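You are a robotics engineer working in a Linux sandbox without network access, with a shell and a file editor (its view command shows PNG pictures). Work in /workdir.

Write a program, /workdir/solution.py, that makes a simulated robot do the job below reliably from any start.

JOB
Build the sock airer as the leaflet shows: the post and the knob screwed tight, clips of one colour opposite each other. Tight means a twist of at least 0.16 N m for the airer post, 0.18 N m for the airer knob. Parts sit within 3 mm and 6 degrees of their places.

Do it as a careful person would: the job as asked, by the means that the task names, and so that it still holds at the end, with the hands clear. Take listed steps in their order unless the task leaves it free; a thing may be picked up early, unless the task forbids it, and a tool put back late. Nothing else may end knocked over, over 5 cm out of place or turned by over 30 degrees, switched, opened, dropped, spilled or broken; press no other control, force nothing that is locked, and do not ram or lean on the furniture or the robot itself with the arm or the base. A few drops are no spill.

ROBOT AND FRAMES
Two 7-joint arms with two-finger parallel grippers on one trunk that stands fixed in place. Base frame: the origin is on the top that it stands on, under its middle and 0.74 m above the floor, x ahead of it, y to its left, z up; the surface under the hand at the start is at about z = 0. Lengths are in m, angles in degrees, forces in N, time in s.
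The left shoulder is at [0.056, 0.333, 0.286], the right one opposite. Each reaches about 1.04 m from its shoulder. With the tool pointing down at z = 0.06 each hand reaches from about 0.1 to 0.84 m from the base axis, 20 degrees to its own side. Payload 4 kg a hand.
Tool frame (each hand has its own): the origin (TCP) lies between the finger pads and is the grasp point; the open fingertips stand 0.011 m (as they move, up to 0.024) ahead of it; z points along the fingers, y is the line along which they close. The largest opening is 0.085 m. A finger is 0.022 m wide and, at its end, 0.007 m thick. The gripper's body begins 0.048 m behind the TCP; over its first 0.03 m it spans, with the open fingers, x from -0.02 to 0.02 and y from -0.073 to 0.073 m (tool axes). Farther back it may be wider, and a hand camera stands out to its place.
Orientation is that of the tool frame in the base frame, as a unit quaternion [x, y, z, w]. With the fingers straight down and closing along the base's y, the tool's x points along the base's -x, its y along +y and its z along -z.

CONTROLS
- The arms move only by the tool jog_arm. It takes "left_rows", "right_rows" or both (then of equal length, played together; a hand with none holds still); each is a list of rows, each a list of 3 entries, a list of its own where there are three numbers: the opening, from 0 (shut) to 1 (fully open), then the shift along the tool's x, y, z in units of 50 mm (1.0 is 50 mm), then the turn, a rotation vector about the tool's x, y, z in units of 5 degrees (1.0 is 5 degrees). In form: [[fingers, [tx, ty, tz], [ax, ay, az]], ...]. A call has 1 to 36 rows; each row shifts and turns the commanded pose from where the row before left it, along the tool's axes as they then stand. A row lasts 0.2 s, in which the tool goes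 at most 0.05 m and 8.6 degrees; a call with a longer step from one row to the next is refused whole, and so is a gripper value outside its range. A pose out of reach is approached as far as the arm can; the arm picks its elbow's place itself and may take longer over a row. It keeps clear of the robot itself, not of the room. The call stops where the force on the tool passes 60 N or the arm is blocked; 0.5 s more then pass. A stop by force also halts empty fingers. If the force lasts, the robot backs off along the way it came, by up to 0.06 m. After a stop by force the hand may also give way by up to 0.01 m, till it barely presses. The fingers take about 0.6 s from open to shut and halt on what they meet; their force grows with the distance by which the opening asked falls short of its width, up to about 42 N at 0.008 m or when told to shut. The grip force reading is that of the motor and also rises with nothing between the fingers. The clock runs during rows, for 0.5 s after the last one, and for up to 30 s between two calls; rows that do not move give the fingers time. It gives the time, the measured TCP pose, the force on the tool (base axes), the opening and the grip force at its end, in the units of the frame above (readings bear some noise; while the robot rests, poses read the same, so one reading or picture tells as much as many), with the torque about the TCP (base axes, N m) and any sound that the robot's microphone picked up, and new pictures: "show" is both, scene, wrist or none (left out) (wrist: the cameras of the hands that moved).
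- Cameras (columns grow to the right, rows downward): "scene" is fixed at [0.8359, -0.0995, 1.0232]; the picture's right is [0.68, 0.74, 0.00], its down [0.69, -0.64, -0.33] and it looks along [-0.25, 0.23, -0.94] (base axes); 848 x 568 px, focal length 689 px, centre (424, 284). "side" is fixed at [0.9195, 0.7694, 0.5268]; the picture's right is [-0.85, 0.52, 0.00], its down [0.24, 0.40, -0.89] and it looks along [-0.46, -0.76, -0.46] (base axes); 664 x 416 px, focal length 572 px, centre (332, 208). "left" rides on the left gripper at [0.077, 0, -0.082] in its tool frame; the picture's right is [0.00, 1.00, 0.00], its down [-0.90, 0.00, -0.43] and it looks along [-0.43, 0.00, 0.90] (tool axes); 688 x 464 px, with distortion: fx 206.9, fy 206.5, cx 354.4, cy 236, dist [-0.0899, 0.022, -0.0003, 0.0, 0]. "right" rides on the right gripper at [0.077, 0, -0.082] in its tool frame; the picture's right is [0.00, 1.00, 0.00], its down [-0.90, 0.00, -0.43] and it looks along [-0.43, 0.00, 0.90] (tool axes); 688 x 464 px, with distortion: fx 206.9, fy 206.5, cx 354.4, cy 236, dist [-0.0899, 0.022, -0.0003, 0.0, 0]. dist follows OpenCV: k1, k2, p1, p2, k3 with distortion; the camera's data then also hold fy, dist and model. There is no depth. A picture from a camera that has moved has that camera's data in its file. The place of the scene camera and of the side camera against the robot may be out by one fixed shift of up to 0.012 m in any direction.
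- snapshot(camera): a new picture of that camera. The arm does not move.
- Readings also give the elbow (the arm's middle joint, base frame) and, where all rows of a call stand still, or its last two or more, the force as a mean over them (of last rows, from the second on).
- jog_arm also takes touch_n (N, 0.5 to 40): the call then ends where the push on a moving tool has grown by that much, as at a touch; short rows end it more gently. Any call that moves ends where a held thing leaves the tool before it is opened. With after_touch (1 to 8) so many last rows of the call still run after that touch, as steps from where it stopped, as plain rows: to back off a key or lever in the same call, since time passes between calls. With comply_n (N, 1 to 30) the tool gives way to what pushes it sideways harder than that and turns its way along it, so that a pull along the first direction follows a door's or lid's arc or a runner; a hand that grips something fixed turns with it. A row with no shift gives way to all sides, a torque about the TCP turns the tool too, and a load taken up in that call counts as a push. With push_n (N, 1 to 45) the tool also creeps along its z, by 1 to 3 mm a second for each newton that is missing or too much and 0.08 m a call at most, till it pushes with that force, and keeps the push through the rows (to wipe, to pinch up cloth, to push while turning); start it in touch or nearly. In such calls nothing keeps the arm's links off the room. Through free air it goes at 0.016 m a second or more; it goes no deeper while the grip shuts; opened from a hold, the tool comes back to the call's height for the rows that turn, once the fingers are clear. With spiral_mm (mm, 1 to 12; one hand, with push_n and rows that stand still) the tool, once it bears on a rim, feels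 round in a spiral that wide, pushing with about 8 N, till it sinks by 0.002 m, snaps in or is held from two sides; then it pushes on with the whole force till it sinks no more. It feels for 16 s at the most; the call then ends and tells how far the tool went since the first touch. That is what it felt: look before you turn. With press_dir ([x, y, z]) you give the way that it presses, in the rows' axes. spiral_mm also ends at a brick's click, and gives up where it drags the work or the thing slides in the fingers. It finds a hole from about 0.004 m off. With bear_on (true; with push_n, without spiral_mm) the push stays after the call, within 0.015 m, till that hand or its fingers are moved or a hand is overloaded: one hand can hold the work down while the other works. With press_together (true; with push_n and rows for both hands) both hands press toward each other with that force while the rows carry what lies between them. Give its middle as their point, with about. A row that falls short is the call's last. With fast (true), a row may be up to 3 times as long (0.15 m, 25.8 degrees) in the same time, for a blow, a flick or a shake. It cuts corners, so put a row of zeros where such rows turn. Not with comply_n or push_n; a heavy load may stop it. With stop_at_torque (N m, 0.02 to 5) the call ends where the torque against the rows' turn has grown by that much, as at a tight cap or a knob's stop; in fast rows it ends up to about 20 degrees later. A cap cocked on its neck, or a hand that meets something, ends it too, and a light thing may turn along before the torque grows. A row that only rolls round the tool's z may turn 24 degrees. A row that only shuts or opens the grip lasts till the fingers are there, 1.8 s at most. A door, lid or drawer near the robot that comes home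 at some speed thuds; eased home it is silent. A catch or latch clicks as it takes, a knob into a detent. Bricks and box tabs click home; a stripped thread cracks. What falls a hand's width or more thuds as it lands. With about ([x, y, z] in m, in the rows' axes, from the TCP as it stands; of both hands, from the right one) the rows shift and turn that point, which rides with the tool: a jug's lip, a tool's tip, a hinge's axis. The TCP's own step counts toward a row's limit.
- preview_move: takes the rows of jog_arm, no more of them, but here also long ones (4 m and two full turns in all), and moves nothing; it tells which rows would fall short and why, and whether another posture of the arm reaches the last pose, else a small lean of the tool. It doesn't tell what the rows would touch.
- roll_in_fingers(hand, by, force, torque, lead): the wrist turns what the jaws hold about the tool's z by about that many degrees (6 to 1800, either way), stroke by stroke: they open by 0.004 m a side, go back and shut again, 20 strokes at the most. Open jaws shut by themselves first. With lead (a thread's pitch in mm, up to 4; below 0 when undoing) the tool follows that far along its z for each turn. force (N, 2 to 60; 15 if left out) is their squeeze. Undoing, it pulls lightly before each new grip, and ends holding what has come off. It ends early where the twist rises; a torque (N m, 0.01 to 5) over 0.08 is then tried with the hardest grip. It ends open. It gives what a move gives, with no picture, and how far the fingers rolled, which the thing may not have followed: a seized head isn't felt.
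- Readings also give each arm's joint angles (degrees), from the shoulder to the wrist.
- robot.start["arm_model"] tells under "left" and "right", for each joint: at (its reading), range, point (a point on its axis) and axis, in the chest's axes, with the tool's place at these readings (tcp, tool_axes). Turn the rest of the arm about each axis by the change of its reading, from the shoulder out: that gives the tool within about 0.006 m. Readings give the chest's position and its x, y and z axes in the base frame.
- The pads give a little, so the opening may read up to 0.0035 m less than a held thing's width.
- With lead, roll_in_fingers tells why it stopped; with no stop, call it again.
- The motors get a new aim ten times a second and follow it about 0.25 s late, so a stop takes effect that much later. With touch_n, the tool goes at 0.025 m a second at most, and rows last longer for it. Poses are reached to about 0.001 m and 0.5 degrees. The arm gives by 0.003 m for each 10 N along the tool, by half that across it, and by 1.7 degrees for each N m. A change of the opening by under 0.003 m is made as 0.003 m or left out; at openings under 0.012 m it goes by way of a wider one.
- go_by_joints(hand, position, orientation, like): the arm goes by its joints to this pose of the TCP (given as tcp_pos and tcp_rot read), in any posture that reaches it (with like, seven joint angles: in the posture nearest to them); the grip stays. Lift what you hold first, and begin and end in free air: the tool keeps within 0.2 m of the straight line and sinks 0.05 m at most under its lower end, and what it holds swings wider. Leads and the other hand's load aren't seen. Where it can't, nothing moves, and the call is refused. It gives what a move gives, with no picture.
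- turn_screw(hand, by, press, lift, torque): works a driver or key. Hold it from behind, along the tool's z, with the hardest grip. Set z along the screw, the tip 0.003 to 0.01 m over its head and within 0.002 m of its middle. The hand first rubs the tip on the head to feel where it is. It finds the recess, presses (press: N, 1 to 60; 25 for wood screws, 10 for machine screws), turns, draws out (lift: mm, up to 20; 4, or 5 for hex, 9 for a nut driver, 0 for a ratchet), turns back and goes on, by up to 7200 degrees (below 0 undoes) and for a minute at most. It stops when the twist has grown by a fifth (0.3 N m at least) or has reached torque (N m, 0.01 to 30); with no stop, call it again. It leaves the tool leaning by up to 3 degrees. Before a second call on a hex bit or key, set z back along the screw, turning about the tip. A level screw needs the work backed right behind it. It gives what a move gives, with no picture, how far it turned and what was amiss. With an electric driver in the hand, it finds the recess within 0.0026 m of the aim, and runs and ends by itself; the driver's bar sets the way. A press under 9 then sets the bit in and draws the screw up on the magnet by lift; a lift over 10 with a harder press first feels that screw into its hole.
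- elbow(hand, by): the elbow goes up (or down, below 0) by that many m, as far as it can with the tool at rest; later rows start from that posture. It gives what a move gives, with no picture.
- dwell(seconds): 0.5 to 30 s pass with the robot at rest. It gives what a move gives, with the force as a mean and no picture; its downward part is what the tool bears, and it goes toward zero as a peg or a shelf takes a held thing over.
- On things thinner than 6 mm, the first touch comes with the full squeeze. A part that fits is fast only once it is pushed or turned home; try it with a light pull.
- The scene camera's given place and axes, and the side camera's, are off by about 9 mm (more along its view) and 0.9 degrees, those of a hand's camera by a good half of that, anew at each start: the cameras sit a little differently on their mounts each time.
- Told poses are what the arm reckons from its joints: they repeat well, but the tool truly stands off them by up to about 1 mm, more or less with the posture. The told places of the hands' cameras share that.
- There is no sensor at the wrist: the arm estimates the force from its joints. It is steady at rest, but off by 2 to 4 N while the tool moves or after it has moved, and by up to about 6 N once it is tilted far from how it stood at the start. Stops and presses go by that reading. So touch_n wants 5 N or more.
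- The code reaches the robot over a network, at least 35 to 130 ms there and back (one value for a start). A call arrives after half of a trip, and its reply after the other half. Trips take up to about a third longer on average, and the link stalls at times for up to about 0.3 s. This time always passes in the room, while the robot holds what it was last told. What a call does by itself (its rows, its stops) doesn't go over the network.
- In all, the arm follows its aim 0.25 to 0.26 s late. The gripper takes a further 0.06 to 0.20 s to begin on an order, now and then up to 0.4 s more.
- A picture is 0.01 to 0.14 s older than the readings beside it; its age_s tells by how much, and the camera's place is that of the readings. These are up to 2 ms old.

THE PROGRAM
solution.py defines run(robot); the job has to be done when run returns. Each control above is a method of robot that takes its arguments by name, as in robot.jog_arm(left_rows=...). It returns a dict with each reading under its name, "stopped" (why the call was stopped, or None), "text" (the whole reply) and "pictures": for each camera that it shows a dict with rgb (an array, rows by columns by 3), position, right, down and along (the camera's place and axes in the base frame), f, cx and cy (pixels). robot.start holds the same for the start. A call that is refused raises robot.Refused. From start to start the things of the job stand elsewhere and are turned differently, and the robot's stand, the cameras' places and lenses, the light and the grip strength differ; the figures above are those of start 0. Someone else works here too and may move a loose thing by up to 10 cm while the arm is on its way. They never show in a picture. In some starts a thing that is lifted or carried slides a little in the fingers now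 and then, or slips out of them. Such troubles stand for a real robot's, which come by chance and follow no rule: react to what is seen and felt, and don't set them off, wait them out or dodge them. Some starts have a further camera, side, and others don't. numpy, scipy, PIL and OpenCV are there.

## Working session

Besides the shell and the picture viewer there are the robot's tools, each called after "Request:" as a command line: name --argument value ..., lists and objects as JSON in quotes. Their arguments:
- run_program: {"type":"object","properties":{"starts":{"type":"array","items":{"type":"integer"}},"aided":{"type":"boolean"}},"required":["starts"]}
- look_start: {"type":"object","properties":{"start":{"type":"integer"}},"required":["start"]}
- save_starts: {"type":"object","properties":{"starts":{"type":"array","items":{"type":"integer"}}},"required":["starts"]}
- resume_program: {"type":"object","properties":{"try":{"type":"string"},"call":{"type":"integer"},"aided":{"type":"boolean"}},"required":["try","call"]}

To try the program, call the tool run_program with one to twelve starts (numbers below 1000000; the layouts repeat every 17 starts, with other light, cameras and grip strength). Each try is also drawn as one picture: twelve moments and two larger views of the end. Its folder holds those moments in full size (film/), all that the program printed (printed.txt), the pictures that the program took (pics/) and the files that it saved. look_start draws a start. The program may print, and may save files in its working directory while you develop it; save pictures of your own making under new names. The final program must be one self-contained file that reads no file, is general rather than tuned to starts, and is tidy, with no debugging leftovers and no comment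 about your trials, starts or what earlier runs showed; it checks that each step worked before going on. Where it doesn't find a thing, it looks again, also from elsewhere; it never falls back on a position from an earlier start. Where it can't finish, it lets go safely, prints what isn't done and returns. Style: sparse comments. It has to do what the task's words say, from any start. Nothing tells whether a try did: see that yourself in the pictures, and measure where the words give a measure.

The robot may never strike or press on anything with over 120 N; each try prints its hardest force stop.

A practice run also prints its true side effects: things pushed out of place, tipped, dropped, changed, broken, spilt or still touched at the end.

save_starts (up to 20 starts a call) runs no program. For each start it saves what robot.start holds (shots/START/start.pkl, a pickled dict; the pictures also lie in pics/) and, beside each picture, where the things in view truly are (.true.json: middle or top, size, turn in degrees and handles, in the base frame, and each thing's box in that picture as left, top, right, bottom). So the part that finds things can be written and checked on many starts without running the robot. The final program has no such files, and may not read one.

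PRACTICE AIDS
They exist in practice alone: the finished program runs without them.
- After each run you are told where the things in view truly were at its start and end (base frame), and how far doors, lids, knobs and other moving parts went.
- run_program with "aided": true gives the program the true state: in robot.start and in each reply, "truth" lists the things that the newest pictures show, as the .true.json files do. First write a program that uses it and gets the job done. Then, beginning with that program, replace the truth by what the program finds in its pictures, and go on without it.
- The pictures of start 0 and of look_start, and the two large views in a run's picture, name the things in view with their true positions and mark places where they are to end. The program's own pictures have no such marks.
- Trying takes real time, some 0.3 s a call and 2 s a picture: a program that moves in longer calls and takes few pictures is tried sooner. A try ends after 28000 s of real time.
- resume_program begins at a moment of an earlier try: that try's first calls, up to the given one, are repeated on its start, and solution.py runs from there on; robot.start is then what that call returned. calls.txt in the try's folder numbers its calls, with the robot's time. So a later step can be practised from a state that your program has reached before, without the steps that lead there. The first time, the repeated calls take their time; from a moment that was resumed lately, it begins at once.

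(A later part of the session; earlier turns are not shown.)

```bash
cd /workdir && cat src/e_job.py
```

```text
# ---------------------------------------------------------------- the job

POST_TRAY, MIDDLE, ARM_TRAY = (510, -280), (490, 0), (510, 270)
CLIP_COLOURS = ('blue', 'orange', 'blue', 'orange')
ATTEMPTS = 6
SLANT = 15  # a lying part is taken at this lean, so that the hand stays above level when the part stands
FIRM = 0.28  # N m, with a margin over what counts as tight
PRESS = dict(push_n=20, bear_on=True)


def pinch(point, heading, width, lean=0.0):
    """The tool pose whose fingertips, shut to this width, end at the point."""
    return pointing(point, heading, lean) @ shift(z=-finger_reach(width))


def centred(held):
    """Closing pads push and turn a part till its axis lies midway between them."""
    turn = Rotation.align_vectors([held[:3, 2] * (1, 0, 1)], [held[:3, 2]])[0].as_matrix()
    return frame(held[:3, 3] * (1, 0, 1), turn @ held[:3, :3])


def skews_of(arm_seats):
    return np.array([wrap(bearing(seat[:2, 0]), 90) for seat in arm_seats])


class Job:
    """Keeps track of the airer: its axis, the hub's heading, and the parts on it with their seats."""

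    def __init__(self, robot):
        self.left, self.right = Hand(robot, 'left'), Hand(robot, 'right')
        self.axis, self.heading = np.array(MIDDLE, float), 0.0
        self.built = [(FOOT, np.eye(4))]
        self.mark, self.top = (FOOT, 0), RACK + 15
        self.cross, self.arm_seats = None, ARM_SEATS
        self.dice = np.random.default_rng(0)

    # ------------------------------------------------------------ looking

    def base(self):
        return place(self.axis, 0, self.heading)

    def standing(self, *left_out, base=None):
        """What is built so far, where it now stands."""
        base = self.base() if base is None else base
        return [(shape, base @ seat) for shape, seat in self.built if shape not in left_out]

    def crowding(self, tool):
        """How far the airer would reach into the margin round the hand, going down to this pose."""
        points = np.concatenate([carry(pose, shape.edges(np.array([0, 0, 999]))[0]) for shape, pose in self.standing()])
        off = carry(tool, BULK)[:, None] - points
        return max(0, SKIN + MARGIN - norm(np.maximum(off, (-np.inf, -np.inf, 0)), axis=2).min())

    def make_way(self, hand):
        (self.left if hand is self.right else self.right).park()

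    def find(self, hand, name, spot, near, z=0):
        """Looks for a thing where it belongs, then from other sides and round the airer."""
        self.make_way(hand)
        places = [near, *np.add(near, [(-50, 90), (-50, -90), (60, 0)]), *(self.axis + [(0, -110), (0, 110)])]
        for number, xy in enumerate(places):
            heading = hand.outward(xy) + 180 + (self.dice.uniform(-100, 100) if number else 0)
            view = hand.look((*xy, z), 317 - z, heading)
            poses = spot(view)
            if poses:
                return view, poses
        raise Trouble(f'{name} is nowhere to be seen')

    def close_look(self, hand, point, distance, headings=ANY_HEADING):
        if point[1] > 0:  # on this side the fingers have to stay above the rack
            distance = max(distance, RACK + 130 - point[2])
        crowding = {heading: self.crowding(viewpoint(point, distance, heading)) for heading in headings}
        if min(crowding.values()) > MARGIN:
            raise Trouble('a part lies too close to the airer')
        free = [heading for heading in headings if crowding[heading] == min(crowding.values())]
        return hand.look(point, distance, hand.easy_heading(point, free))

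    def locate(self, views, stages=4):
        """Finds the airer again by the part that shows its place best, searching ever more widely."""
        shape, z = self.mark
        left_out, turns = (ARM, DISC) if shape is self.cross else (shape,), shape in (HUB, self.cross)
        found, least = None, 0.5
        for far, span, turn in ((0, 0, 0), (0, 8, 10), (0, 8, 45), (120, 5, 10))[:stages]:
            guess = self.base() @ shift(z=z)
            guess = search(shape, guess, views, np.array([far, far, 0, 0, 0, 0]), guess)
            among = self.standing(*left_out, base=guess @ shift(z=-z))
            pose, support = fit(shape, guess, views, (span + 4, span + 4, 0.7, 0, 0, turns * (turn + 6)),
                                (span, span, 0, 0, 0, turns * turn), among=among)
            if support > least:
                found, least = pose, support + 0.04
            if least > 0.8:
                break
        if found is None:
            raise Trouble('the airer is not where it was')
        self.axis, self.heading = found[:2, 3], bearing(found[:2, 0])

    def look_at_airer(self, hand, heading=None):
        self.make_way(hand)
        view = hand.look((*self.axis, 0), 325, heading, lead=0)
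        self.locate([view])
        return view

    def refit(self, view, shape, seat):
        """How far above its seat a part is seen, how it leans, and the share of its edges that are there."""
        wanted, among = self.base() @ seat, self.standing(shape)
        pose, support = fit(shape, wanted, [view], (1, 1, 3, 1.5, 1.5, 5), (2, 2, 0, 0, 0, 8), among=among)
        return pose[2, 3] - wanted[2, 3], tilt(pose), support

    def sits(self, hand, shape, seat, colour):
        """Looks from two places whether a part is on its seat. The small ones are told by their colour."""
        self.make_way(hand)
        for aside in (70, -70) if shape is POST else (0, 70):  # from straight above, the bare foot looks like the post
            middle = carry(self.base(), seat[:3, 3] * (0.5, 0.5, 0)) + carry(yaw(heading_of(hand.pose)), (0, aside, 0))
            view = hand.look(middle, 345, lead=0)
            view.screens.append((shape, self.base() @ seat))
            self.locate([view])
            view.screens.pop()
            rise, lean, support = self.refit(view, shape, seat)
            if colour:
                support = view.share(colour, carry(self.base() @ seat, shape.crown(8.5)))
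            note('sits', rise, lean, support)
            if support > 0.58 and abs(rise) < 8 and lean < 6:
                return True
        return False

    def calibrate(self, hand, hub, lowest):
        """Finds the errors of the hand's camera and arm from several views of the hub."""
        hand.errors[:] = 0
        views, seen, among = [], [], self.standing(HUB, FOOT)
        facing = hand.outward(hub[:3, 3]) + 180
        quarter = hand.easy_heading(hub[:3, 3], (facing - 90, facing + 90)) - facing
        for turn, higher, aside in ((1, 110, 0), (1, 0, 0), (0, 30, 100), (0, 30, -100), (-1, 0, 0), (-1, 110, 0)):
            hand.travel(ahead(pointing((*hub[:2, 3], lowest + higher), facing + turn * quarter), 0, aside), lowest)
            views.append(hand.snap())
            pose, support = fit(HUB, hub, views[-1:], (15, 15, 12, 0, 0, 5), (20, 20, 18, 0, 0, 0), among=among)
            if support < 0.5:
                raise Trouble('the hub is not where it was')
            seen.append(pose[:3, 3] - hub[:3, 3])
        system = np.concatenate([np.c_[np.eye(3)[:, :2], -view.told[:3, :3]] for view in views])
        solution = np.linalg.lstsq(system, np.concatenate(seen), rcond=None)[0]
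        hand.errors[:3] = solution[2:]
        if fit(HUB, shift(*solution[:2]) @ hub, views, (5, 5, 0.3, 0, 0, 5), among=among, errors=hand.errors)[1] < 0.72:
            raise Trouble('the views of the hub do not agree')

    def prepare_right(self):
        self.axis = self.find(self.right, 'the foot', spot_foot, self.axis)[1][0][:2, 3]
        view, (hub, *_) = self.find(self.right, 'the hub', spot_hub, POST_TRAY)
        posts = spot_post(view)
        self.calibrate(self.right, place(hub[:2, 3], floor_at(view, hub[:2, 3]), bearing(hub[:2, 0])),
                       100 if posts and lying(posts[0]) else 185)

    def prepare_left(self):
        self.look_at_airer(self.right)
        self.make_way(self.left)
        self.calibrate(self.left, self.base() @ shift(z=COLLAR), 200)

    # ------------------------------------------------------------ taking

    def grasp(self, hand, tool, width, slack, height=CLEAR, part=None):
        """Closes the fingers at this pose. False if something was in their way."""
        hand.set_gap(width + slack)
        hand.travel(hand.above(tool), height)
        if part and fit(*part, [hand.snap()], (1, 1, 1, 0, 0, 0), (1.5, 1.5, 0, 0, 0, 0))[1] < 0.33:
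            raise Trouble('a part is not where it was')
        if hand.feel(tool, 3, 7) or hand.pose[2, 3] < tool[2, 3] + 2:
            hand.set_gap(0)
            if hand.gap < width - 4.5:
                raise Trouble('the fingers did not close on the part')
            if hand.gap < width + 2:
                return True
            hand.let_go(slack)
        hand.rise(height)
        return False

    def nudge(self, hand, tool, gap, points):
        """Pushes a part away from the tray's wall, with the fingertips just above the rim."""
        tool = shift(z=max(0, RIM + 4 - carry(tool, (0, 0, finger_reach(gap)))[2])) @ tool
        goal = max((tool @ shift(y=-18), tool @ shift(y=18)),
                   key=lambda goal: norm(points - goal[:2, 3], axis=1).min() - self.crowding(goal))
        hand.set_gap(gap)
        hand.travel(hand.above(tool))
        if hand.feel(tool, 3, 7):
            hand.feel(goal, 1.5)
        hand.withdraw()

    def take(self, hand, shape, pose, grips, height, points=None):
        """Takes a part by the first of the grips (tool, width, slack) that has room among these points."""
        def tightness(grip):
            tool, width, slack = grip
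            return 0 if points is None else self.crowding(tool) - min(1.5, room(tool, width + slack, points))

        grips = [grip for grip in grips if self.crowding(grip[0]) <= MARGIN]
        for tool, width, slack in sorted(grips, key=tightness)[:3]:
            brushes = max(map(self.crowding, hand.path(tool, 38))) > self.crowding(tool) + 5
            if self.grasp(hand, tool, width, slack, CLEAR if brushes else height, (shape, pose)):
                hand.load, hand.held = shape, centred(inv(hand.pose) @ pose)
                hand.width, hand.source = hand.gap, hand.pose
                return hand.move(shift(z=25) @ hand.aim, 8)
        if grips and points is not None:
            self.nudge(hand, grips[0][0], grips[0][1] + 12, points)
        raise Trouble('the fingers find no room beside the part')

    def take_round(self, hand, shape, pose, depth, width, points):
        headings = hand.outward(pose[:3, 3]) + np.arange(60, 301, 30)
        headings = sorted(headings, key=lambda heading: abs(wrap(heading - heading_of(hand.pose))))
        turns = np.array(headings) - bearing(pose[:2, 0])
        grips = [(pose @ pinch((0, 0, depth), turn, width), width, 10) for turn in turns]
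        self.take(hand, shape, pose, grips, 80, points)

    def take_post(self, hand):
        self.look_at_airer(hand)
        view, (pose, *_) = self.find(hand, 'the post', spot_post, POST_TRAY)
        if not lying(pose):
            heading = hand.easy_heading(pose[:3, 3])
            pose = self.confirmed(refit_post(hand.look(carry(pose, (0, 0, 90)), 200, heading, lead=0.3), pose))
            return self.take(hand, POST, pose, [(pointing(carry(pose, (0, 0, 99)), heading), 30, 16)], 190)
        points = obstacles(view, carry(pose, (0, 0, 43)))
        middle, heading = carry(pose, (0, 0, 65)), bearing(pose[:2, 2])
        view = self.close_look(hand, middle, 170)
        found = refit_post(view, pose)
        if found[1] < 0.6:
            found = refit_askew([self.close_look(hand, middle + carry(yaw(heading), (0, 50, 0)), 190), view], heading)
        pose = self.confirmed(found)
        heading, lean = bearing(-pose[:2, 2]), np.clip(87 - tilt(pose) - SLANT, -30, 0)
        grips = [(ahead(pinch(carry(pose, (0, 0, along)) - (0, 0, depth), heading, width, lean), 3), width, 7)
                 for along, depth, width in ((79, 10, 30), (46, 8.4, 22), (38, 8, 22), (30, 7.6, 22))]
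        self.take(hand, POST, pose, grips, 110, points)
        hand.rise(200)

    def take_hub(self, hand):
        view, (pose, *_) = self.find(hand, 'the hub', spot_hub, POST_TRAY)
        points = obstacles(view, pose[:3, 3])
        headings = [hand.easy_heading(pose[:3, 3], bearing(pose[:2, 0]) + np.array([k, k + 180])) for k in (0, 90)]
        view = self.close_look(hand, carry(pose, (0, 0, 20)), 150, headings)
        pose = self.confirmed(refit_flat(view, HUB, pose, 5))
        turns = 90 * np.round((np.array(headings) - bearing(pose[:2, 0])) / 90)
        self.take(hand, HUB, pose, [(pose @ pinch((0, 0, 3), turn, 56), 56, 9) for turn in turns], 80, points)

    def take_arm(self, hand):
        poses = self.find(hand, 'an arm', lambda view: spot_arms(view, self.standing()), ARM_TRAY, RACK)[1]
        pose = min(poses, key=lambda pose: pose[0, 3])
        view = self.close_look(hand, carry(pose, (60, 0, 28)), 150, [bearing(-pose[:2, 0])])
        pose = self.confirmed(fit(ARM, pose, [view], TURNING, (4, 4, 0, 0, 0, 0)))
        self.take(hand, ARM, pose, [(pinch(carry(pose, (5, 0, 19)), bearing(-pose[:2, 0]), 13), 13, 12)], 130)

    def take_disc(self, hand):
        view, (pose, *_) = self.find(hand, 'the lock disc', spot_disc, POST_TRAY)
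        points = obstacles(view, pose[:3, 3])
        view = self.close_look(hand, carry(pose, (0, 0, 10)), 150)
        self.take_round(hand, DISC, self.confirmed(refit_flat(view, DISC, pose)), 1.3, 54, points)

    def take_knob(self, hand):
        view, (pose, *_) = self.find(hand, 'the knob', lambda view: spot_knob(view, self.standing()), POST_TRAY)
        middle = carry(pose, (0, 0, 10))
        points, floor = obstacles(view, middle), floor_at(view, middle)
        view = self.close_look(hand, middle, 145)
        poses = spot_knob(view, self.standing())
        pose = self.confirmed(refit_knob(view, poses[0]) if poses else (None, 0), 0.42)
        if not lying(pose):
            return self.take_round(hand, KNOB, pose, 3, 30, points)
        tool = pinch((*carry(pose, (0, 0, 12))[:2], floor + 6.5), bearing(-pose[:2, 2]), 30, -SLANT)
        self.take(hand, KNOB, pose, [(ahead(tool, 1), 30, 12)], 100)

    def take_clip(self, hand, colour, lean, turn):
        """Takes a clip with the hand turned so far from the peg, which hangs square to the rack."""
        spot = partial(spot_clips, colour=colour, among=self.standing())
        _, (pose, *_) = self.find(hand, f'the {colour} clip', spot, ARM_TRAY, RACK)
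        view = self.close_look(hand, carry(pose, (0, 0, 78)), 140, (-90, 90))
        pose = self.confirmed(fit(CAP, pose, [view], SLIDING, (7, 7, 0, 0, 0, 0)))
        rail = self.confirmed(fit(RAIL, pose, [view], (0.5, 0.5, 0, 0, 0, 90), (0, 0, 0, 0, 0, 90)), 0.15)
        heading = hand.easy_heading(pose[:3, 3], bearing(rail[:2, 1]) + turn + np.array([0, 180]))
        pose = place(pose[:2, 3], pose[2, 3], heading - turn)
        tips = carry(pose, (0, 0, 67 + 11 * np.sin(np.radians(lean))))
        self.take(hand, CLIP, pose, [(ahead(pinch(tips, heading, 26, lean), -lean / 5), 26, 10)], 130)
        hand.move(shift(z=55) @ hand.aim, 12)

    @staticmethod
    def confirmed(found, least=0.5):
        if found[1] < least:
            raise Trouble('a part is not where it was')
        return found[0]

    # ------------------------------------------------------------ setting

    def view_load(self, hand):
        """Takes a picture and finds the held part in it, also after it has slid between the pads."""
        view = hand.snap()
        pose, pads, among = view.tool @ hand.held, view.tool @ shift(z=15), self.standing()
        found = fit(hand.load, pose, [view], (0.7, 0.7, 0.7, 0.7, 0.7, 0.7), about=pads, among=among)
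        for turn, aside, play, enough in ((0, 1.5, 0, 0.85), (0, 0, 10, 0.85), (20, 0, 10, 0.55), (-20, 0, 10, 0.55)):
            if found[1] < enough:
                guess = pads @ pitch(turn) @ inv(pads) @ pose
                slid = fit(hand.load, guess, [view], (5, 1, 5, 0.7, 5, 0.7), (10, aside, 12, 0, play, 0), pads, among)
                found = slid if slid[1] > found[1] + 0.06 else found
        if found[1] < 0.35:
            raise Trouble('the part is not in the fingers as it should be')
        hand.held = inv(view.tool) @ found[0]
        view.screens.append((hand.load, found[0]))
        return view

    def follow(self, views, leaning):
        """Finds the airer from all views. Unless the hand hides it, the last one must show it where it was."""
        axis = self.axis
        if not leaning:
            self.locate(views[-1:], 2)
            if norm(self.axis - axis) > 6:
                raise Trouble('the airer has moved')
        self.axis, heading = axis, self.heading  # the hub turns freely, so only the last view tells its heading
        self.locate(views, 1)
        self.heading = heading

    def set_in(self, hand, seat, entry, headings, press, slack):
        """Lowers the held part onto its seat, which it begins to enter so far above it."""
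        def tool_at(height):
            pivot = frame((self.base() @ seat)[:3, 3])
            tool = shift(z=height) @ self.base() @ seat @ inv(hand.held)
            return tool if heading is None else pivot @ yaw(heading - heading_of(tool)) @ inv(pivot) @ tool

        def shortfall():
            self.view_load(hand)
            note('depth', hand.pose[2, 3] - tool_at(0)[2, 3], hand.pose[:2, 3] - tool_at(0)[:2, 3], tilt(hand.pose @ hand.held))
            return hand.pose[2, 3] - tool_at(0)[2, 3]

        leaning, over = tilt(inv(hand.held)) < 138, max(entry, self.top - seat[2, 3]) + 18
        heading = None if headings is None else hand.easy_heading(self.axis, headings)
        if heading is not None and leaning:
            for heading in np.sign(hand.shoulder[1]) * np.array([70, 85, 100]):
                if not hand.overreach(shift(30) @ tool_at(over)):
                    break
        views = []
        for offset in ((150, 85), (150, -85)) if leaning else ((77, 0),):
            hand.travel(ahead(tool_at(over), *offset), tool_at(over)[2, 3])
            views.append(self.view_load(hand))
            self.locate(views[-1:])
        hand.move(tool_at(over), 25)
        if leaning:
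            hand.move(ahead(tool_at(entry + 16), -17), 12)
            views.append(self.view_load(hand))
            self.follow(views, leaning)
        if leaning or over > entry + 30:
            hand.move(tool_at(entry + 16), 12)
        for _ in range(3):
            if not hand.feel(tool_at(entry + 5), 1.2):
                hand.move(shift(z=6) @ hand.aim, 3)
            self.follow(views + [self.view_load(hand)], leaning)
            off = untwist(inv(tool_at(entry + 5) @ hand.held) @ hand.pose @ hand.held)
            note('off', off)
            if norm(off[:2]) < 1.2 and norm(off[3:]) < 1.5:
                break
        hand.feel(tool_at(entry + 3), 0.25)
        if hand.feel(tool_at(entry - 4), 0.4):
            hand.feel(tool_at(-press), 1.2)
        short = shortfall()
        if press > 0 and min(slack, 3) < short < entry + 3:
            hand.play([hand.aim] * 5, push_n=8, spiral_mm=4 if leaning else 2.5, press_dir=(-hand.pose[2, :3]).tolist())
            note('spiral', hand.stopped)
            short = shortfall()
        if short > slack or (hand.load is POST and short < -3.3):  # that deep, the post stands beside the stud
            hand.move(shift(z=entry + 8 - short) @ hand.aim, 5)
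            raise Trouble('the part does not go in')

    def mount(self, hand, take, shape, seat, entry, headings=None, colour=None, press=5, slack=3):
        """Fetches a part, sets it on the airer and makes sure that it sits there."""
        if hand.load or hand.source is None or not self.sits(hand, shape, seat, colour):
            if not hand.load:
                take(hand)
            self.set_in(hand, seat, entry, headings, press, slack)
            hand.let_go(8 if shape is ARM else 14)
            if not self.sits(hand, shape, seat, colour):
                raise Trouble('the part does not sit in its place')
        hand.source = None
        self.built.append((shape, seat))

    # ------------------------------------------------------------ screwing

    def run_down(self, hand, tool):
        """Rolls the part down its thread till it bears."""
        if not self.grasp(hand, tool, 30, 14):
            raise Trouble('the fingers cannot get round the part')
        for _ in range(3):
            hand.call('roll_in_fingers', hand=hand.side, by=1440, force=20, torque=0.12, lead=1.5)
            if hand.stopped:
                break
        hand.set_gap(44)
        hand.withdraw()

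    def tighten(self, hand, tool, width, presses, limit):
        """Turns a part up to a firm twist. Bearing down on it keeps the pads and the foot from slipping."""
        if not self.grasp(hand, tool, width, 16):
            raise Trouble('the fingers cannot get round the part')
        for press in presses:
            if press:  # aimed a little inward, since the arm yields outward under a push
                way = (carry(yaw(hand.outward(self.axis)), (-0.17, 0, -0.985)) @ hand.pose[:3, :3]).tolist()
                hand.play([hand.aim] * 6, press_dir=way, **press)
                hand.opening = 0
                hand.play([hand.aim] * 4, press_dir=way, **press)
            hand.play([hand.aim @ yaw(angle) for angle in np.arange(1, 29) * 1.5], stop_at_torque=limit, **press)
            loaded, halted = hand.torque[2], 'torque' in (hand.stopped or '')
            hand.set_gap(46)
            note('twist', loaded, hand.torque[2], halted)
            if halted or loaded - hand.torque[2] > FIRM:
                return hand.withdraw()
        raise Trouble('the part does not get tight')

    def settle(self, hand, shape, z):
        """Notes that the last part is screwed down to this height, and checks it."""
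        hand.move(shift(z=35) @ hand.aim)
        self.built[-1] = (shape, shift(z=z))
        if self.refit(hand.snap(), shape, shift(z=z))[0] > 2.5:
            raise Trouble('the part is not screwed down')

    # ------------------------------------------------------------ the steps

    def set_post(self):
        z = BOSS + 5  # where its thread begins
        self.mount(self.right, self.take_post, POST, shift(z=z), STUD_TOP - z, ANY_HEADING, slack=1.8)
        self.top = POST_TOP + 5

    def run_post_down(self):
        heading = self.right.outward(self.axis) + 180
        self.look_at_airer(self.right, heading)
        self.run_down(self.right, pointing((*self.axis, COLLAR + 14), heading))

    def tighten_post(self):
        hand, heading = self.right, self.right.outward(self.axis) + 210
        self.look_at_airer(hand, heading)
        self.tighten(hand, pointing((*self.axis, POST_TOP - PALM + 6), heading), 30, [{}, PRESS], 0.55)
        self.settle(hand, POST, BOSS)

    def set_hub(self):
        self.heading = self.left.outward(self.axis) + 45
        self.mount(self.right, self.take_hub, HUB, shift(z=COLLAR), POST_TOP - COLLAR,
                   self.heading + np.arange(0, 360, 90))
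        self.built[-1], self.mark = (HUB, shift(z=COLLAR)), (HUB, COLLAR)

    def set_arm(self, number):
        self.mount(self.left, self.take_arm, ARM, ARM_SEATS[number], 18, slack=6)

    def set_disc(self):
        self.mount(self.right, self.take_disc, DISC, shift(z=ARM_TOP + 0.7), POST_TOP - ARM_TOP,
                   self.heading + np.arange(45, 360, 90))
        self.mark = (DISC, ARM_TOP + 0.7)

    def set_knob(self):
        z = DISC_TOP + 3  # where its thread begins
        self.mount(self.right, self.take_knob, KNOB, shift(z=z), POST_TOP - z, ANY_HEADING, 'teal')
        self.top = KNOB_TOP + 3

    def run_knob_down(self):
        heading = self.right.outward(self.axis) + 180
        self.look_at_airer(self.right, heading)
        self.run_down(self.right, pinch((*self.axis, DISC_TOP + 6), heading, 30))

    def tighten_knob(self):
        hand, heading = self.right, self.right.outward(self.axis) + 210
        wire = loop_heading(self.look_at_airer(hand, heading), self.axis)
        self.tighten(hand, pinch((*self.axis, DISC_TOP + 23.5), heading + wrap(wire - heading, 180), 4), 4.5,
                     [PRESS], 0.75)
        self.settle(hand, KNOB, DISC_TOP)

    def arm_skews(self, hand):
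        """Finds the hub and tells how far each arm is turned in its socket."""
        self.mark = (HUB, COLLAR)
        view = self.look_at_airer(hand)
        arm_seats, among = [], self.standing(ARM)
        for seat in ARM_SEATS:
            found = fit(ARM, self.base() @ seat, [view], (0.4, 0.4, 0.5, 0, 0, 9), (0, 0, 0, 0, 0, 10), among=among)
            arm_seats.append(inv(self.base()) @ self.confirmed(found))
        self.built = [part for part in self.built if part[0] is not ARM] + [(ARM, seat) for seat in arm_seats]
        self.arm_seats = arm_seats
        note('skews', skews_of(arm_seats), self.axis, self.heading)
        return skews_of(arm_seats)

    def turn_knob(self, angle, **stop):
        hand = self.right
        heading = hand.outward(self.axis) + 180 + angle / 2
        self.look_at_airer(hand, heading)
        if not self.grasp(hand, pinch((*self.axis, DISC_TOP + 5), heading, 30), 30, 14):
            raise Trouble('the fingers cannot get round the part')
        hand.play([hand.aim @ yaw(part * angle / 24) for part in range(1, 25)], **stop)
        hand.let_go(14)

    def pinch_eyes(self, skews):
        hand = min((self.left, self.right), key=lambda hand: norm(hand.shoulder[:2] - self.axis))
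        for seat, skew in zip(ARM_SEATS, skews):
            if abs(skew) > 1.3:
                self.look_at_airer(hand)
                eye = self.base() @ seat @ shift(EYE, 0, 17)
                heading = hand.easy_heading(eye[:3, 3], bearing(eye[:2, 0]) + np.array([0, 180]))
                if self.grasp(hand, pinch(eye[:3, 3], heading, 28), 28, 30):
                    hand.let_go(20)

    def align_arms(self):
        """The knob can drag the arms round in their sockets. Then it is eased, and they are pinched back."""
        for allowed in (2.6, 3, 3):
            if np.abs(self.arm_skews(self.right)).max() < allowed:
                break
            self.turn_knob(-120)
            self.pinch_eyes(self.arm_skews(self.right))
            self.turn_knob(120)

    def find_eyes(self):
        self.arm_skews(self.left)
        self.cross = cross_of(self.arm_seats)
        self.mark = (self.cross, 0)

    def clip_seat(self, number):
        return self.arm_seats[number] @ shift(EYE, 0, 28 - 66)

    def set_clip(self, number):
        hand, seat, colour = self.left, self.clip_seat(number), CLIP_COLOURS[number]
        cap = carry(self.base() @ seat, (0, 0, 67 + 76))
        facing = hand.outward(cap) + 180
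        lean = next((lean for lean in (0, 10, 20) if not hand.overreach(pinch(cap, facing, 26, lean))), 30)
        turn = facing - bearing((self.base() @ seat)[:2, 0])
        take = partial(self.take_clip, colour=colour, lean=lean, turn=turn)
        self.mount(hand, take, CLIP, seat, 66, colour=colour, press=-1, slack=7)

    def finish(self):
        if np.abs(skews_of(self.arm_seats)).max() > 3.7:
            raise Trouble('an arm has turned in its socket')
        for number, colour in enumerate(CLIP_COLOURS[:3]):
            if not self.sits(self.left, CLIP, self.clip_seat(number), colour):
                raise Trouble(f'one of the {colour} clips is no longer in its eye')
        self.left.park()

    def steps(self):
        return [('finding the parts', self.prepare_right),
                ('setting the post on the foot', self.set_post),
                ('screwing the post down', self.run_post_down),
                ('tightening the post', self.tighten_post),
                ('setting the hub', self.set_hub),
                ('finding the hub again', self.prepare_left),
                *((f'setting arm {n + 1}', partial(self.set_arm, n)) for n in range(4)),
                ('setting the lock disc', self.set_disc),
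                ('setting the knob', self.set_knob),
                ('screwing the knob down', self.run_knob_down),
                ('lining up the arms', self.align_arms),
                ('tightening the knob', self.tighten_knob),
                ('finding the eyes', self.find_eyes),
                *((f'hanging clip {n + 1}', partial(self.set_clip, n)) for n in range(4)),
                ('the last check', self.finish)]

    def persist(self, step):
        for attempt in range(ATTEMPTS):
            try:
                for hand in (self.left, self.right) if attempt else ():
                    hand.get_clear()
                return step()
            except Trouble as trouble:
                note('TROUBLE', trouble)
                if attempt == ATTEMPTS - 1:
                    raise

    def give_up(self):
        for hand in (self.left, self.right):
            for action in (hand.get_clear, hand.put_back, hand.park):
                try:
                    action()
                except Trouble as trouble:
                    print(trouble)


def run(robot):
    job = Job(robot)
    steps = job.steps()
    for number, (_, step) in enumerate(steps):
        try:
            job.persist(step)
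        except Trouble as trouble:
            job.give_up()
            print(f'Stopped, as {trouble}. Not done:', ', '.join(name for name, _ in steps[number:]))
            return
    print('The airer is built.')
```

View /workdir/runs/047_start302/film.png

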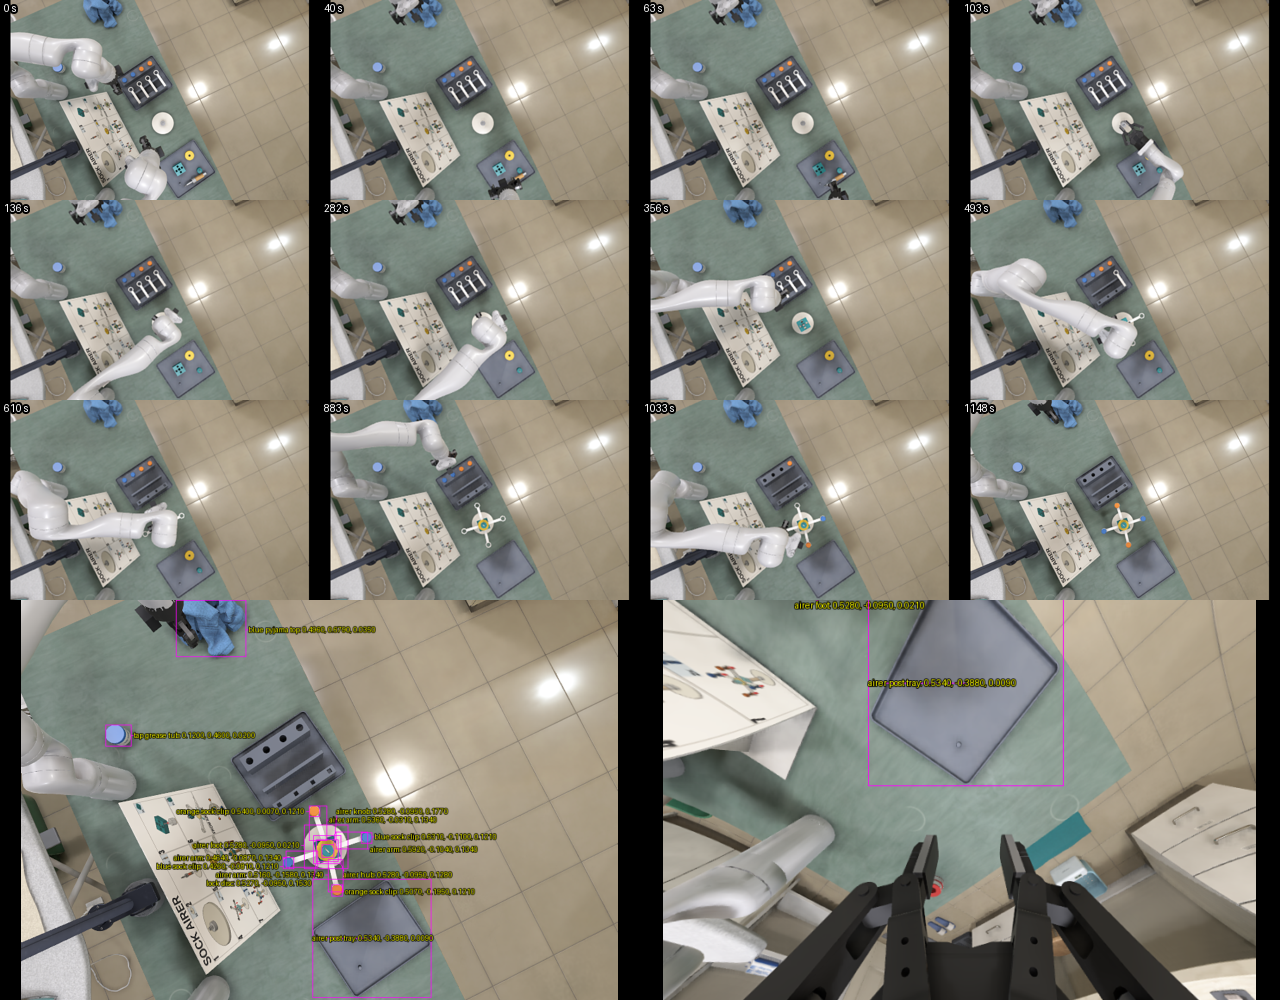

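```bash
cd /workdir && cat src/b_parts.py src/c_hand.py
```

```text
# ---------------------------------------------------------------- the parts, z up from their bottom

FLOOR, RIM, RACK = 4, 17, 74
BOSS, STUD_TOP, COLLAR, ARM_TOP, DISC_TOP, POST_TOP, KNOB_TOP = 28, 42, 118, 148, 158, 172, 197  # once built
SOCKET, EYE = 18, 85

FOOT_PROFILE = [(62, 0), (64, 2), (64, 11.5), (61, 14.5), (14, 16.5), (14, BOSS)]
POST_PROFILE = [(10.5, 0), (11, 0.5), (11, 68.2), (14.8, 68.2), (14.8, 88.5), (13.5, 90), (6, 90), (6, 126.7),
                (4.7, 128), (3.7, 128), (3.7, 144)]
CAP_PROFILE = [(12.9, 66), (13, 75.7), (11, 78)]

FOOT = Shape().lathe(*FOOT_PROFILE, (4.7, BOSS), (4.7, STUD_TOP)).ring(14, BOSS)
POST = Shape().lathe(*POST_PROFILE).ring(11, 18)
HUB = Shape().box((-28, -28, 0), (28, 28, 20)).square(0, 0, 20, 28).square(0, 0, 20, 6.3)
ARM = Shape().box((-6, -6.5, 18), (74, 6.5, 28)).box((-5, -5, 0), (5, 5, 18)).lathe((14, 18), (14, 28), x=EYE)
ARM.ring(9.5, 28, EYE).line((-6, -6.5, 28), (-6, 6.5, 28))
DISC = Shape().lathe((26.8, 0), (26.8, 8.8), (26, 10)).ring(6.25, 10)
KNOB = Shape().lathe((14.5, 0), (15.1, 2.5), (14.9, 19), (13.1, 21)).ring(13.1, 21)
CAP = Shape().lathe(*CAP_PROFILE)
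RAIL = Shape()  # the stretch of the rack on both sides of a clip
CLIP = Shape().lathe(*CAP_PROFILE).ring(10.8, 78.2).box((-3.2, -4.8, 1.7), (3.2, 4.8, 50))
CLIP.loop([(3.2, 4.8, 1.7), (-3.2, 4.8, 1.7), (-3.2, -4.8, 1.7), (3.2, -4.8, 1.7)])
for side in (-1, 1):
    HUB.square(SOCKET * side, 0, 20, 5.3).square(0, SOCKET * side, 20, 5.3)
    ARM.line((-6, 6.5 * side, 28), (72, 6.5 * side, 28))
    for y in (-4.8, 4.8):
        CLIP.line((3.2 * side, y, 1.7), (6.4 * side, y, 45), 4.0)
    RAIL.line((-70, 21.7 * side, 66), (70, 21.7 * side, 66)).ring(10, 66, 56 * side).ring(10.8, 78.2, 56 * side)
ARM_SEATS = [yaw(-90 * number) @ shift(SOCKET, 0, ARM_TOP - 28) for number in range(4)]


def cross_of(arm_seats):
    """The lock disc and the arms under it, as one shape that stands on the table."""
    shape = Shape().lathe((26.8, ARM_TOP), (26.8, DISC_TOP - 1.2), (26, DISC_TOP))
    for seat in arm_seats:
        shape.join(ARM, seat)
    return shape


# ---------------------------------------------------------------- moving

CLEAR = 235  # TCP height at which empty fingers pass over everything
FULL_GAP, PALM = 85, 48
ANY_HEADING = range(0, 360, 15)
WRIST, REACH = 310, 708  # from the TCP back to the wrist; from the shoulder to the wrist
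HOME = np.array([0, 15, 0, 85, 0, 80, 0])  # joint angles with room to all sides
BULK = [(0, 0, 0), (0, 50, -60), (0, -50, -60), (77, 0, -82), (-20, 0, -160), (50, 25, -160), (50, -25, -160)]
SKIN, MARGIN = 25, 20  # the hand ends so far beyond the points of its bulk, and likes so much room round it


def heading_of(tool):
    return bearing(tool[:2, 1]) - 90


def raised(pose, height):
    return shift(z=max(0, height - pose[2, 3])) @ pose


def ahead(tool, distance, aside=0):
    """The tool pose moved level, along and across its heading."""
    return frame(carry(yaw(heading_of(tool)), (distance, aside, 0))) @ tool


def viewpoint(point, distance, heading, lead=0.12):
    """The tool pose whose camera is this far above a point; lead is the slope of the line of sight."""
    return pointing(point, heading) @ shift(-77 + lead * distance, 0, 82 - distance)


class Hand:
    """One arm with its gripper and camera."""

    def __init__(self, robot, side):
        self.robot, self.side = robot, side
        self.errors, self.skew, self.opening = np.zeros(13), np.eye(4), 1.0
        self.load, self.held, self.width, self.source = None, np.eye(4), 0.0, None
        self.read(robot.start)
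        self.bracket = inv(self.pose) @ camera_pose(robot.start['pictures'][side])
        self.model, self.chest = robot.start['arm_model'][side], 1000 * np.array(robot.start['chest position'])
        self.shoulder = self.chest + 1000 * np.array(self.model['point'][1])
        self.roll_sign = -np.sign(np.dot(self.model['axis'][6], self.model['tool_axes'][2]))

    def read(self, reply):
        def get(name):
            return np.array(reply[f'{self.side}_{name}'], float)

        self.aim = self.pose = frame(1000 * get('tcp_pos'), Rotation.from_quat(get('tcp_rot')).as_matrix()) @ self.skew
        self.gap, self.joints = 1000 * get('width'), get('joint angles')
        self.elbow = 1000 * get('elbow')[2]
        self.force, self.torque, self.stopped = get('force'), get('torque'), reply['stopped']

    def call(self, control, **arguments):
        try:
            self.read(getattr(self.robot, control)(**arguments))
        except self.robot.Refused as refusal:
            raise Trouble(f'{control} was refused: {refusal}') from refusal

    def rest(self):
        self.call('dwell', seconds=0.6)

    def play(self, poses, **options):
        """Goes through the poses, one a row. True if nothing stopped the hand."""
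        for start in range(0, len(poses), 36):
            rows, aim = [], self.aim
            for pose in poses[start:start + 36]:
                step = untwist(self.skew @ inv(aim) @ pose @ inv(self.skew))
                rows.append([self.opening, (step[:3] / 50).tolist(), (step[3:] / 5).tolist()])
                aim = pose
            self.call('jog_arm', **{f'{self.side}_rows': rows}, **options)
            if self.load and self.gap < self.width - 5:
                raise Trouble(f'the part has left the {self.side} hand')
            if self.stopped:
                return False
            if self.is_at(aim, 3):
                self.aim = aim
        return True

    def outward(self, point):
        return bearing(np.subtract(point[:2], self.shoulder[:2]))

    def wrist_roll(self, tool):
        """About where the last joint stands at this pose."""
        return wrap(180 + self.roll_sign * (heading_of(tool) - self.outward(tool[:3, 3])))

    def overreach(self, tool):
        wrist = carry(tool, (0, 0, -WRIST)) - self.shoulder
        return max(0, norm(wrist[:2]) - np.sqrt(max(0, REACH ** 2 - wrist[2] ** 2)))

    def within_reach(self, tool):
        return frame(carry(yaw(self.outward(tool[:3, 3])), (-self.overreach(tool), 0, 0))) @ tool

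    def path(self, goal, stride):
        start = self.aim
        turn = wrap(heading_of(goal) - heading_of(start))
        both = self.joints[4] + self.joints[6]
        roll = both + wrap(self.wrist_roll(start) - both) - np.clip(self.joints[4], -35, 35)
        roll += self.roll_sign * (turn - wrap(self.outward(goal[:3, 3]) - self.outward(start[:3, 3])))
        if abs(roll) > 185 and abs(turn) > 12:
            turn -= 360 * self.roll_sign * np.sign(roll)
        rest = untwist(inv(yaw(turn) @ start) @ goal)[3:]
        run = goal[:3, 3] - start[:3, 3]
        count = int(max(1, np.ceil(norm(run) / stride), np.ceil((abs(turn) + norm(rest)) / 8.3)))
        return [frame(start[:3, 3] + part * run, (yaw(part * turn) @ start @ twist([0, 0, 0, *part * rest]))[:3, :3])
                for part in np.arange(1, count + 1) / count]

    def is_at(self, goal, slack):
        off = untwist(inv(goal) @ self.pose)
        return norm(off[:3]) < slack and norm(off[3:]) < 0.6 * slack

    def glide(self, goal, stride, slack):
        if not self.play([self.within_reach(pose) for pose in self.path(goal, stride) + [goal]]):
            raise Trouble(f'the {self.side} hand was stopped: {self.stopped}')
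        return self.is_at(self.within_reach(goal), slack)

    def move(self, goal, stride=38):
        """A straight move through free air."""
        for _ in range(3):
            if self.glide(goal, stride, 2.8):
                return
            self.aim = self.pose
        raise Trouble(f'the {self.side} hand does not get where it should')

    def rise(self, height, stride=38):
        if self.pose[2, 3] < height - 2:
            self.move(raised(self.aim, height), stride)

    def travel(self, goal, height=CLEAR):
        """Up to a safe height, across, and down to the goal."""
        self.rise(height)
        above = raised(goal, max(height, self.aim[2, 3]))
        twisted = (self.joints[5] < 0 or abs(self.joints[4]) > 100) and norm(above[:2, 3] - self.aim[:2, 3]) > 120
        if (twisted and not self.load) or not self.glide(above, 38, 12) or (self.joints[5] < 0 and tilt(above) > 170):
            self.go_home()
            self.move(raised(goal, max(height, CLEAR) + 40))
        if self.elbow < 470:
            self.call('elbow', hand=self.side, by=0.1)
        if not self.is_at(goal, 2.5):
            self.move(goal)

    def above(self, tool):
        """From where to feel the way down to a pose; up to there, the camera stays above the rack."""
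        return shift(z=max(28, RACK + 40 - (tool @ self.bracket)[2, 3])) @ tool

    def pose_at(self, joints):
        pose = frame(self.chest)
        for point, axis, turn in zip(self.model['point'], self.model['axis'], joints - self.model['at']):
            pivot = frame(1000 * np.array(point))
            pose = pose @ pivot @ twist([0, 0, 0, *turn * np.array(axis)]) @ inv(pivot)
        return pose @ frame(1000 * np.array(self.model['tcp']), np.transpose(self.model['tool_axes']))

    def go_home(self):
        """Straightens a twisted arm, in short hops by its joints."""
        self.glide(raised(self.pose, CLEAR + 40), 38, 12)
        start, hops = self.joints, int(np.abs(HOME - self.joints).max() // 45) + 1
        for like in np.linspace(start, HOME, hops + 1)[1:]:
            goal = raised(self.pose_at(like), CLEAR + 70)
            with suppress(Trouble):
                self.call('go_by_joints', hand=self.side, position=(goal[:3, 3] / 1000).tolist(),
                          orientation=Rotation.from_matrix(goal[:3, :3]).as_quat().tolist(), like=like.tolist())

    def feel(self, goal, stride, push=6):
        """Moves gently toward the goal. True if it got there without touching anything."""
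        return self.play(self.path(goal, stride), touch_n=push)

    def set_gap(self, gap):
        self.opening = float(np.clip(gap / FULL_GAP, 0, 1))
        self.play([self.aim] * 2)

    def withdraw(self):
        self.aim = self.pose
        self.move(shift(z=25) @ self.aim, 10)

    def let_go(self, slack):
        self.load = None
        self.set_gap(self.gap + slack)
        self.withdraw()

    def get_clear(self):
        """Rises after a mishap, with the part if the fingers still have it."""
        self.rest()
        if self.gap < self.width - 5:
            self.load = None
        if not self.load and self.opening == 0:
            self.set_gap(self.gap + 12)
        if self.pose[2, 3] < CLEAR - 5:
            self.glide(shift(z=25) @ self.pose, 10, 3)
            if not self.glide(raised(self.pose, CLEAR), 38, 12):
                self.go_home()

    def put_back(self):
        if self.load:
            self.travel(shift(z=70) @ self.source, CLEAR + 70)
            self.feel(self.source, 2)
            self.let_go(10)

    def snap(self):
        """Takes a picture; from then on the tool's pose is reckoned from the camera's."""
        self.rest()
        view = View(self.robot.snapshot(camera=self.side)['pictures'][self.side], self)
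        self.skew = self.skew @ inv(self.pose) @ view.tool
        self.aim = self.pose = view.tool
        return view

    def easy_heading(self, point, headings=ANY_HEADING):
        """Of these headings, the nearest one that leaves the wrist room to turn."""
        def effort(heading):
            roll = self.wrist_roll(pointing((*point[:2], 0), heading))
            return abs(roll - self.wrist_roll(self.pose)) + 9 * max(0, abs(roll) - 105)

        return min(headings, key=effort)

    def look(self, point, distance, heading=None, lead=0.12):
        self.travel(viewpoint(point, distance, self.easy_heading(point) if heading is None else heading, lead))
        return self.snap()

    def park(self):
        spot = (450, np.sign(self.shoulder[1]) * 490, 280)
        if norm(self.pose[:3, 3] - spot) > 10:
            self.travel(pointing(spot, self.easy_heading(spot)), 280)
```

```bash
cd /workdir && wc -l runs/047_start302/calls.txt && cut -c1-170 runs/047_start302/calls.txt | awk 'NR>0' | grep -n -i -E 'roll_in|stop_at_torque' | head -40; ls runs/047_start302/pics | wc -l
```

```text
639 runs/047_start302/calls.txt
91:91 200.5 s roll_in_fingers
92:92 225.9 s roll_in_fingers
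441:441 795.8 s roll_in_fingers
442:442 822.1 s roll_in_fingers
252
```

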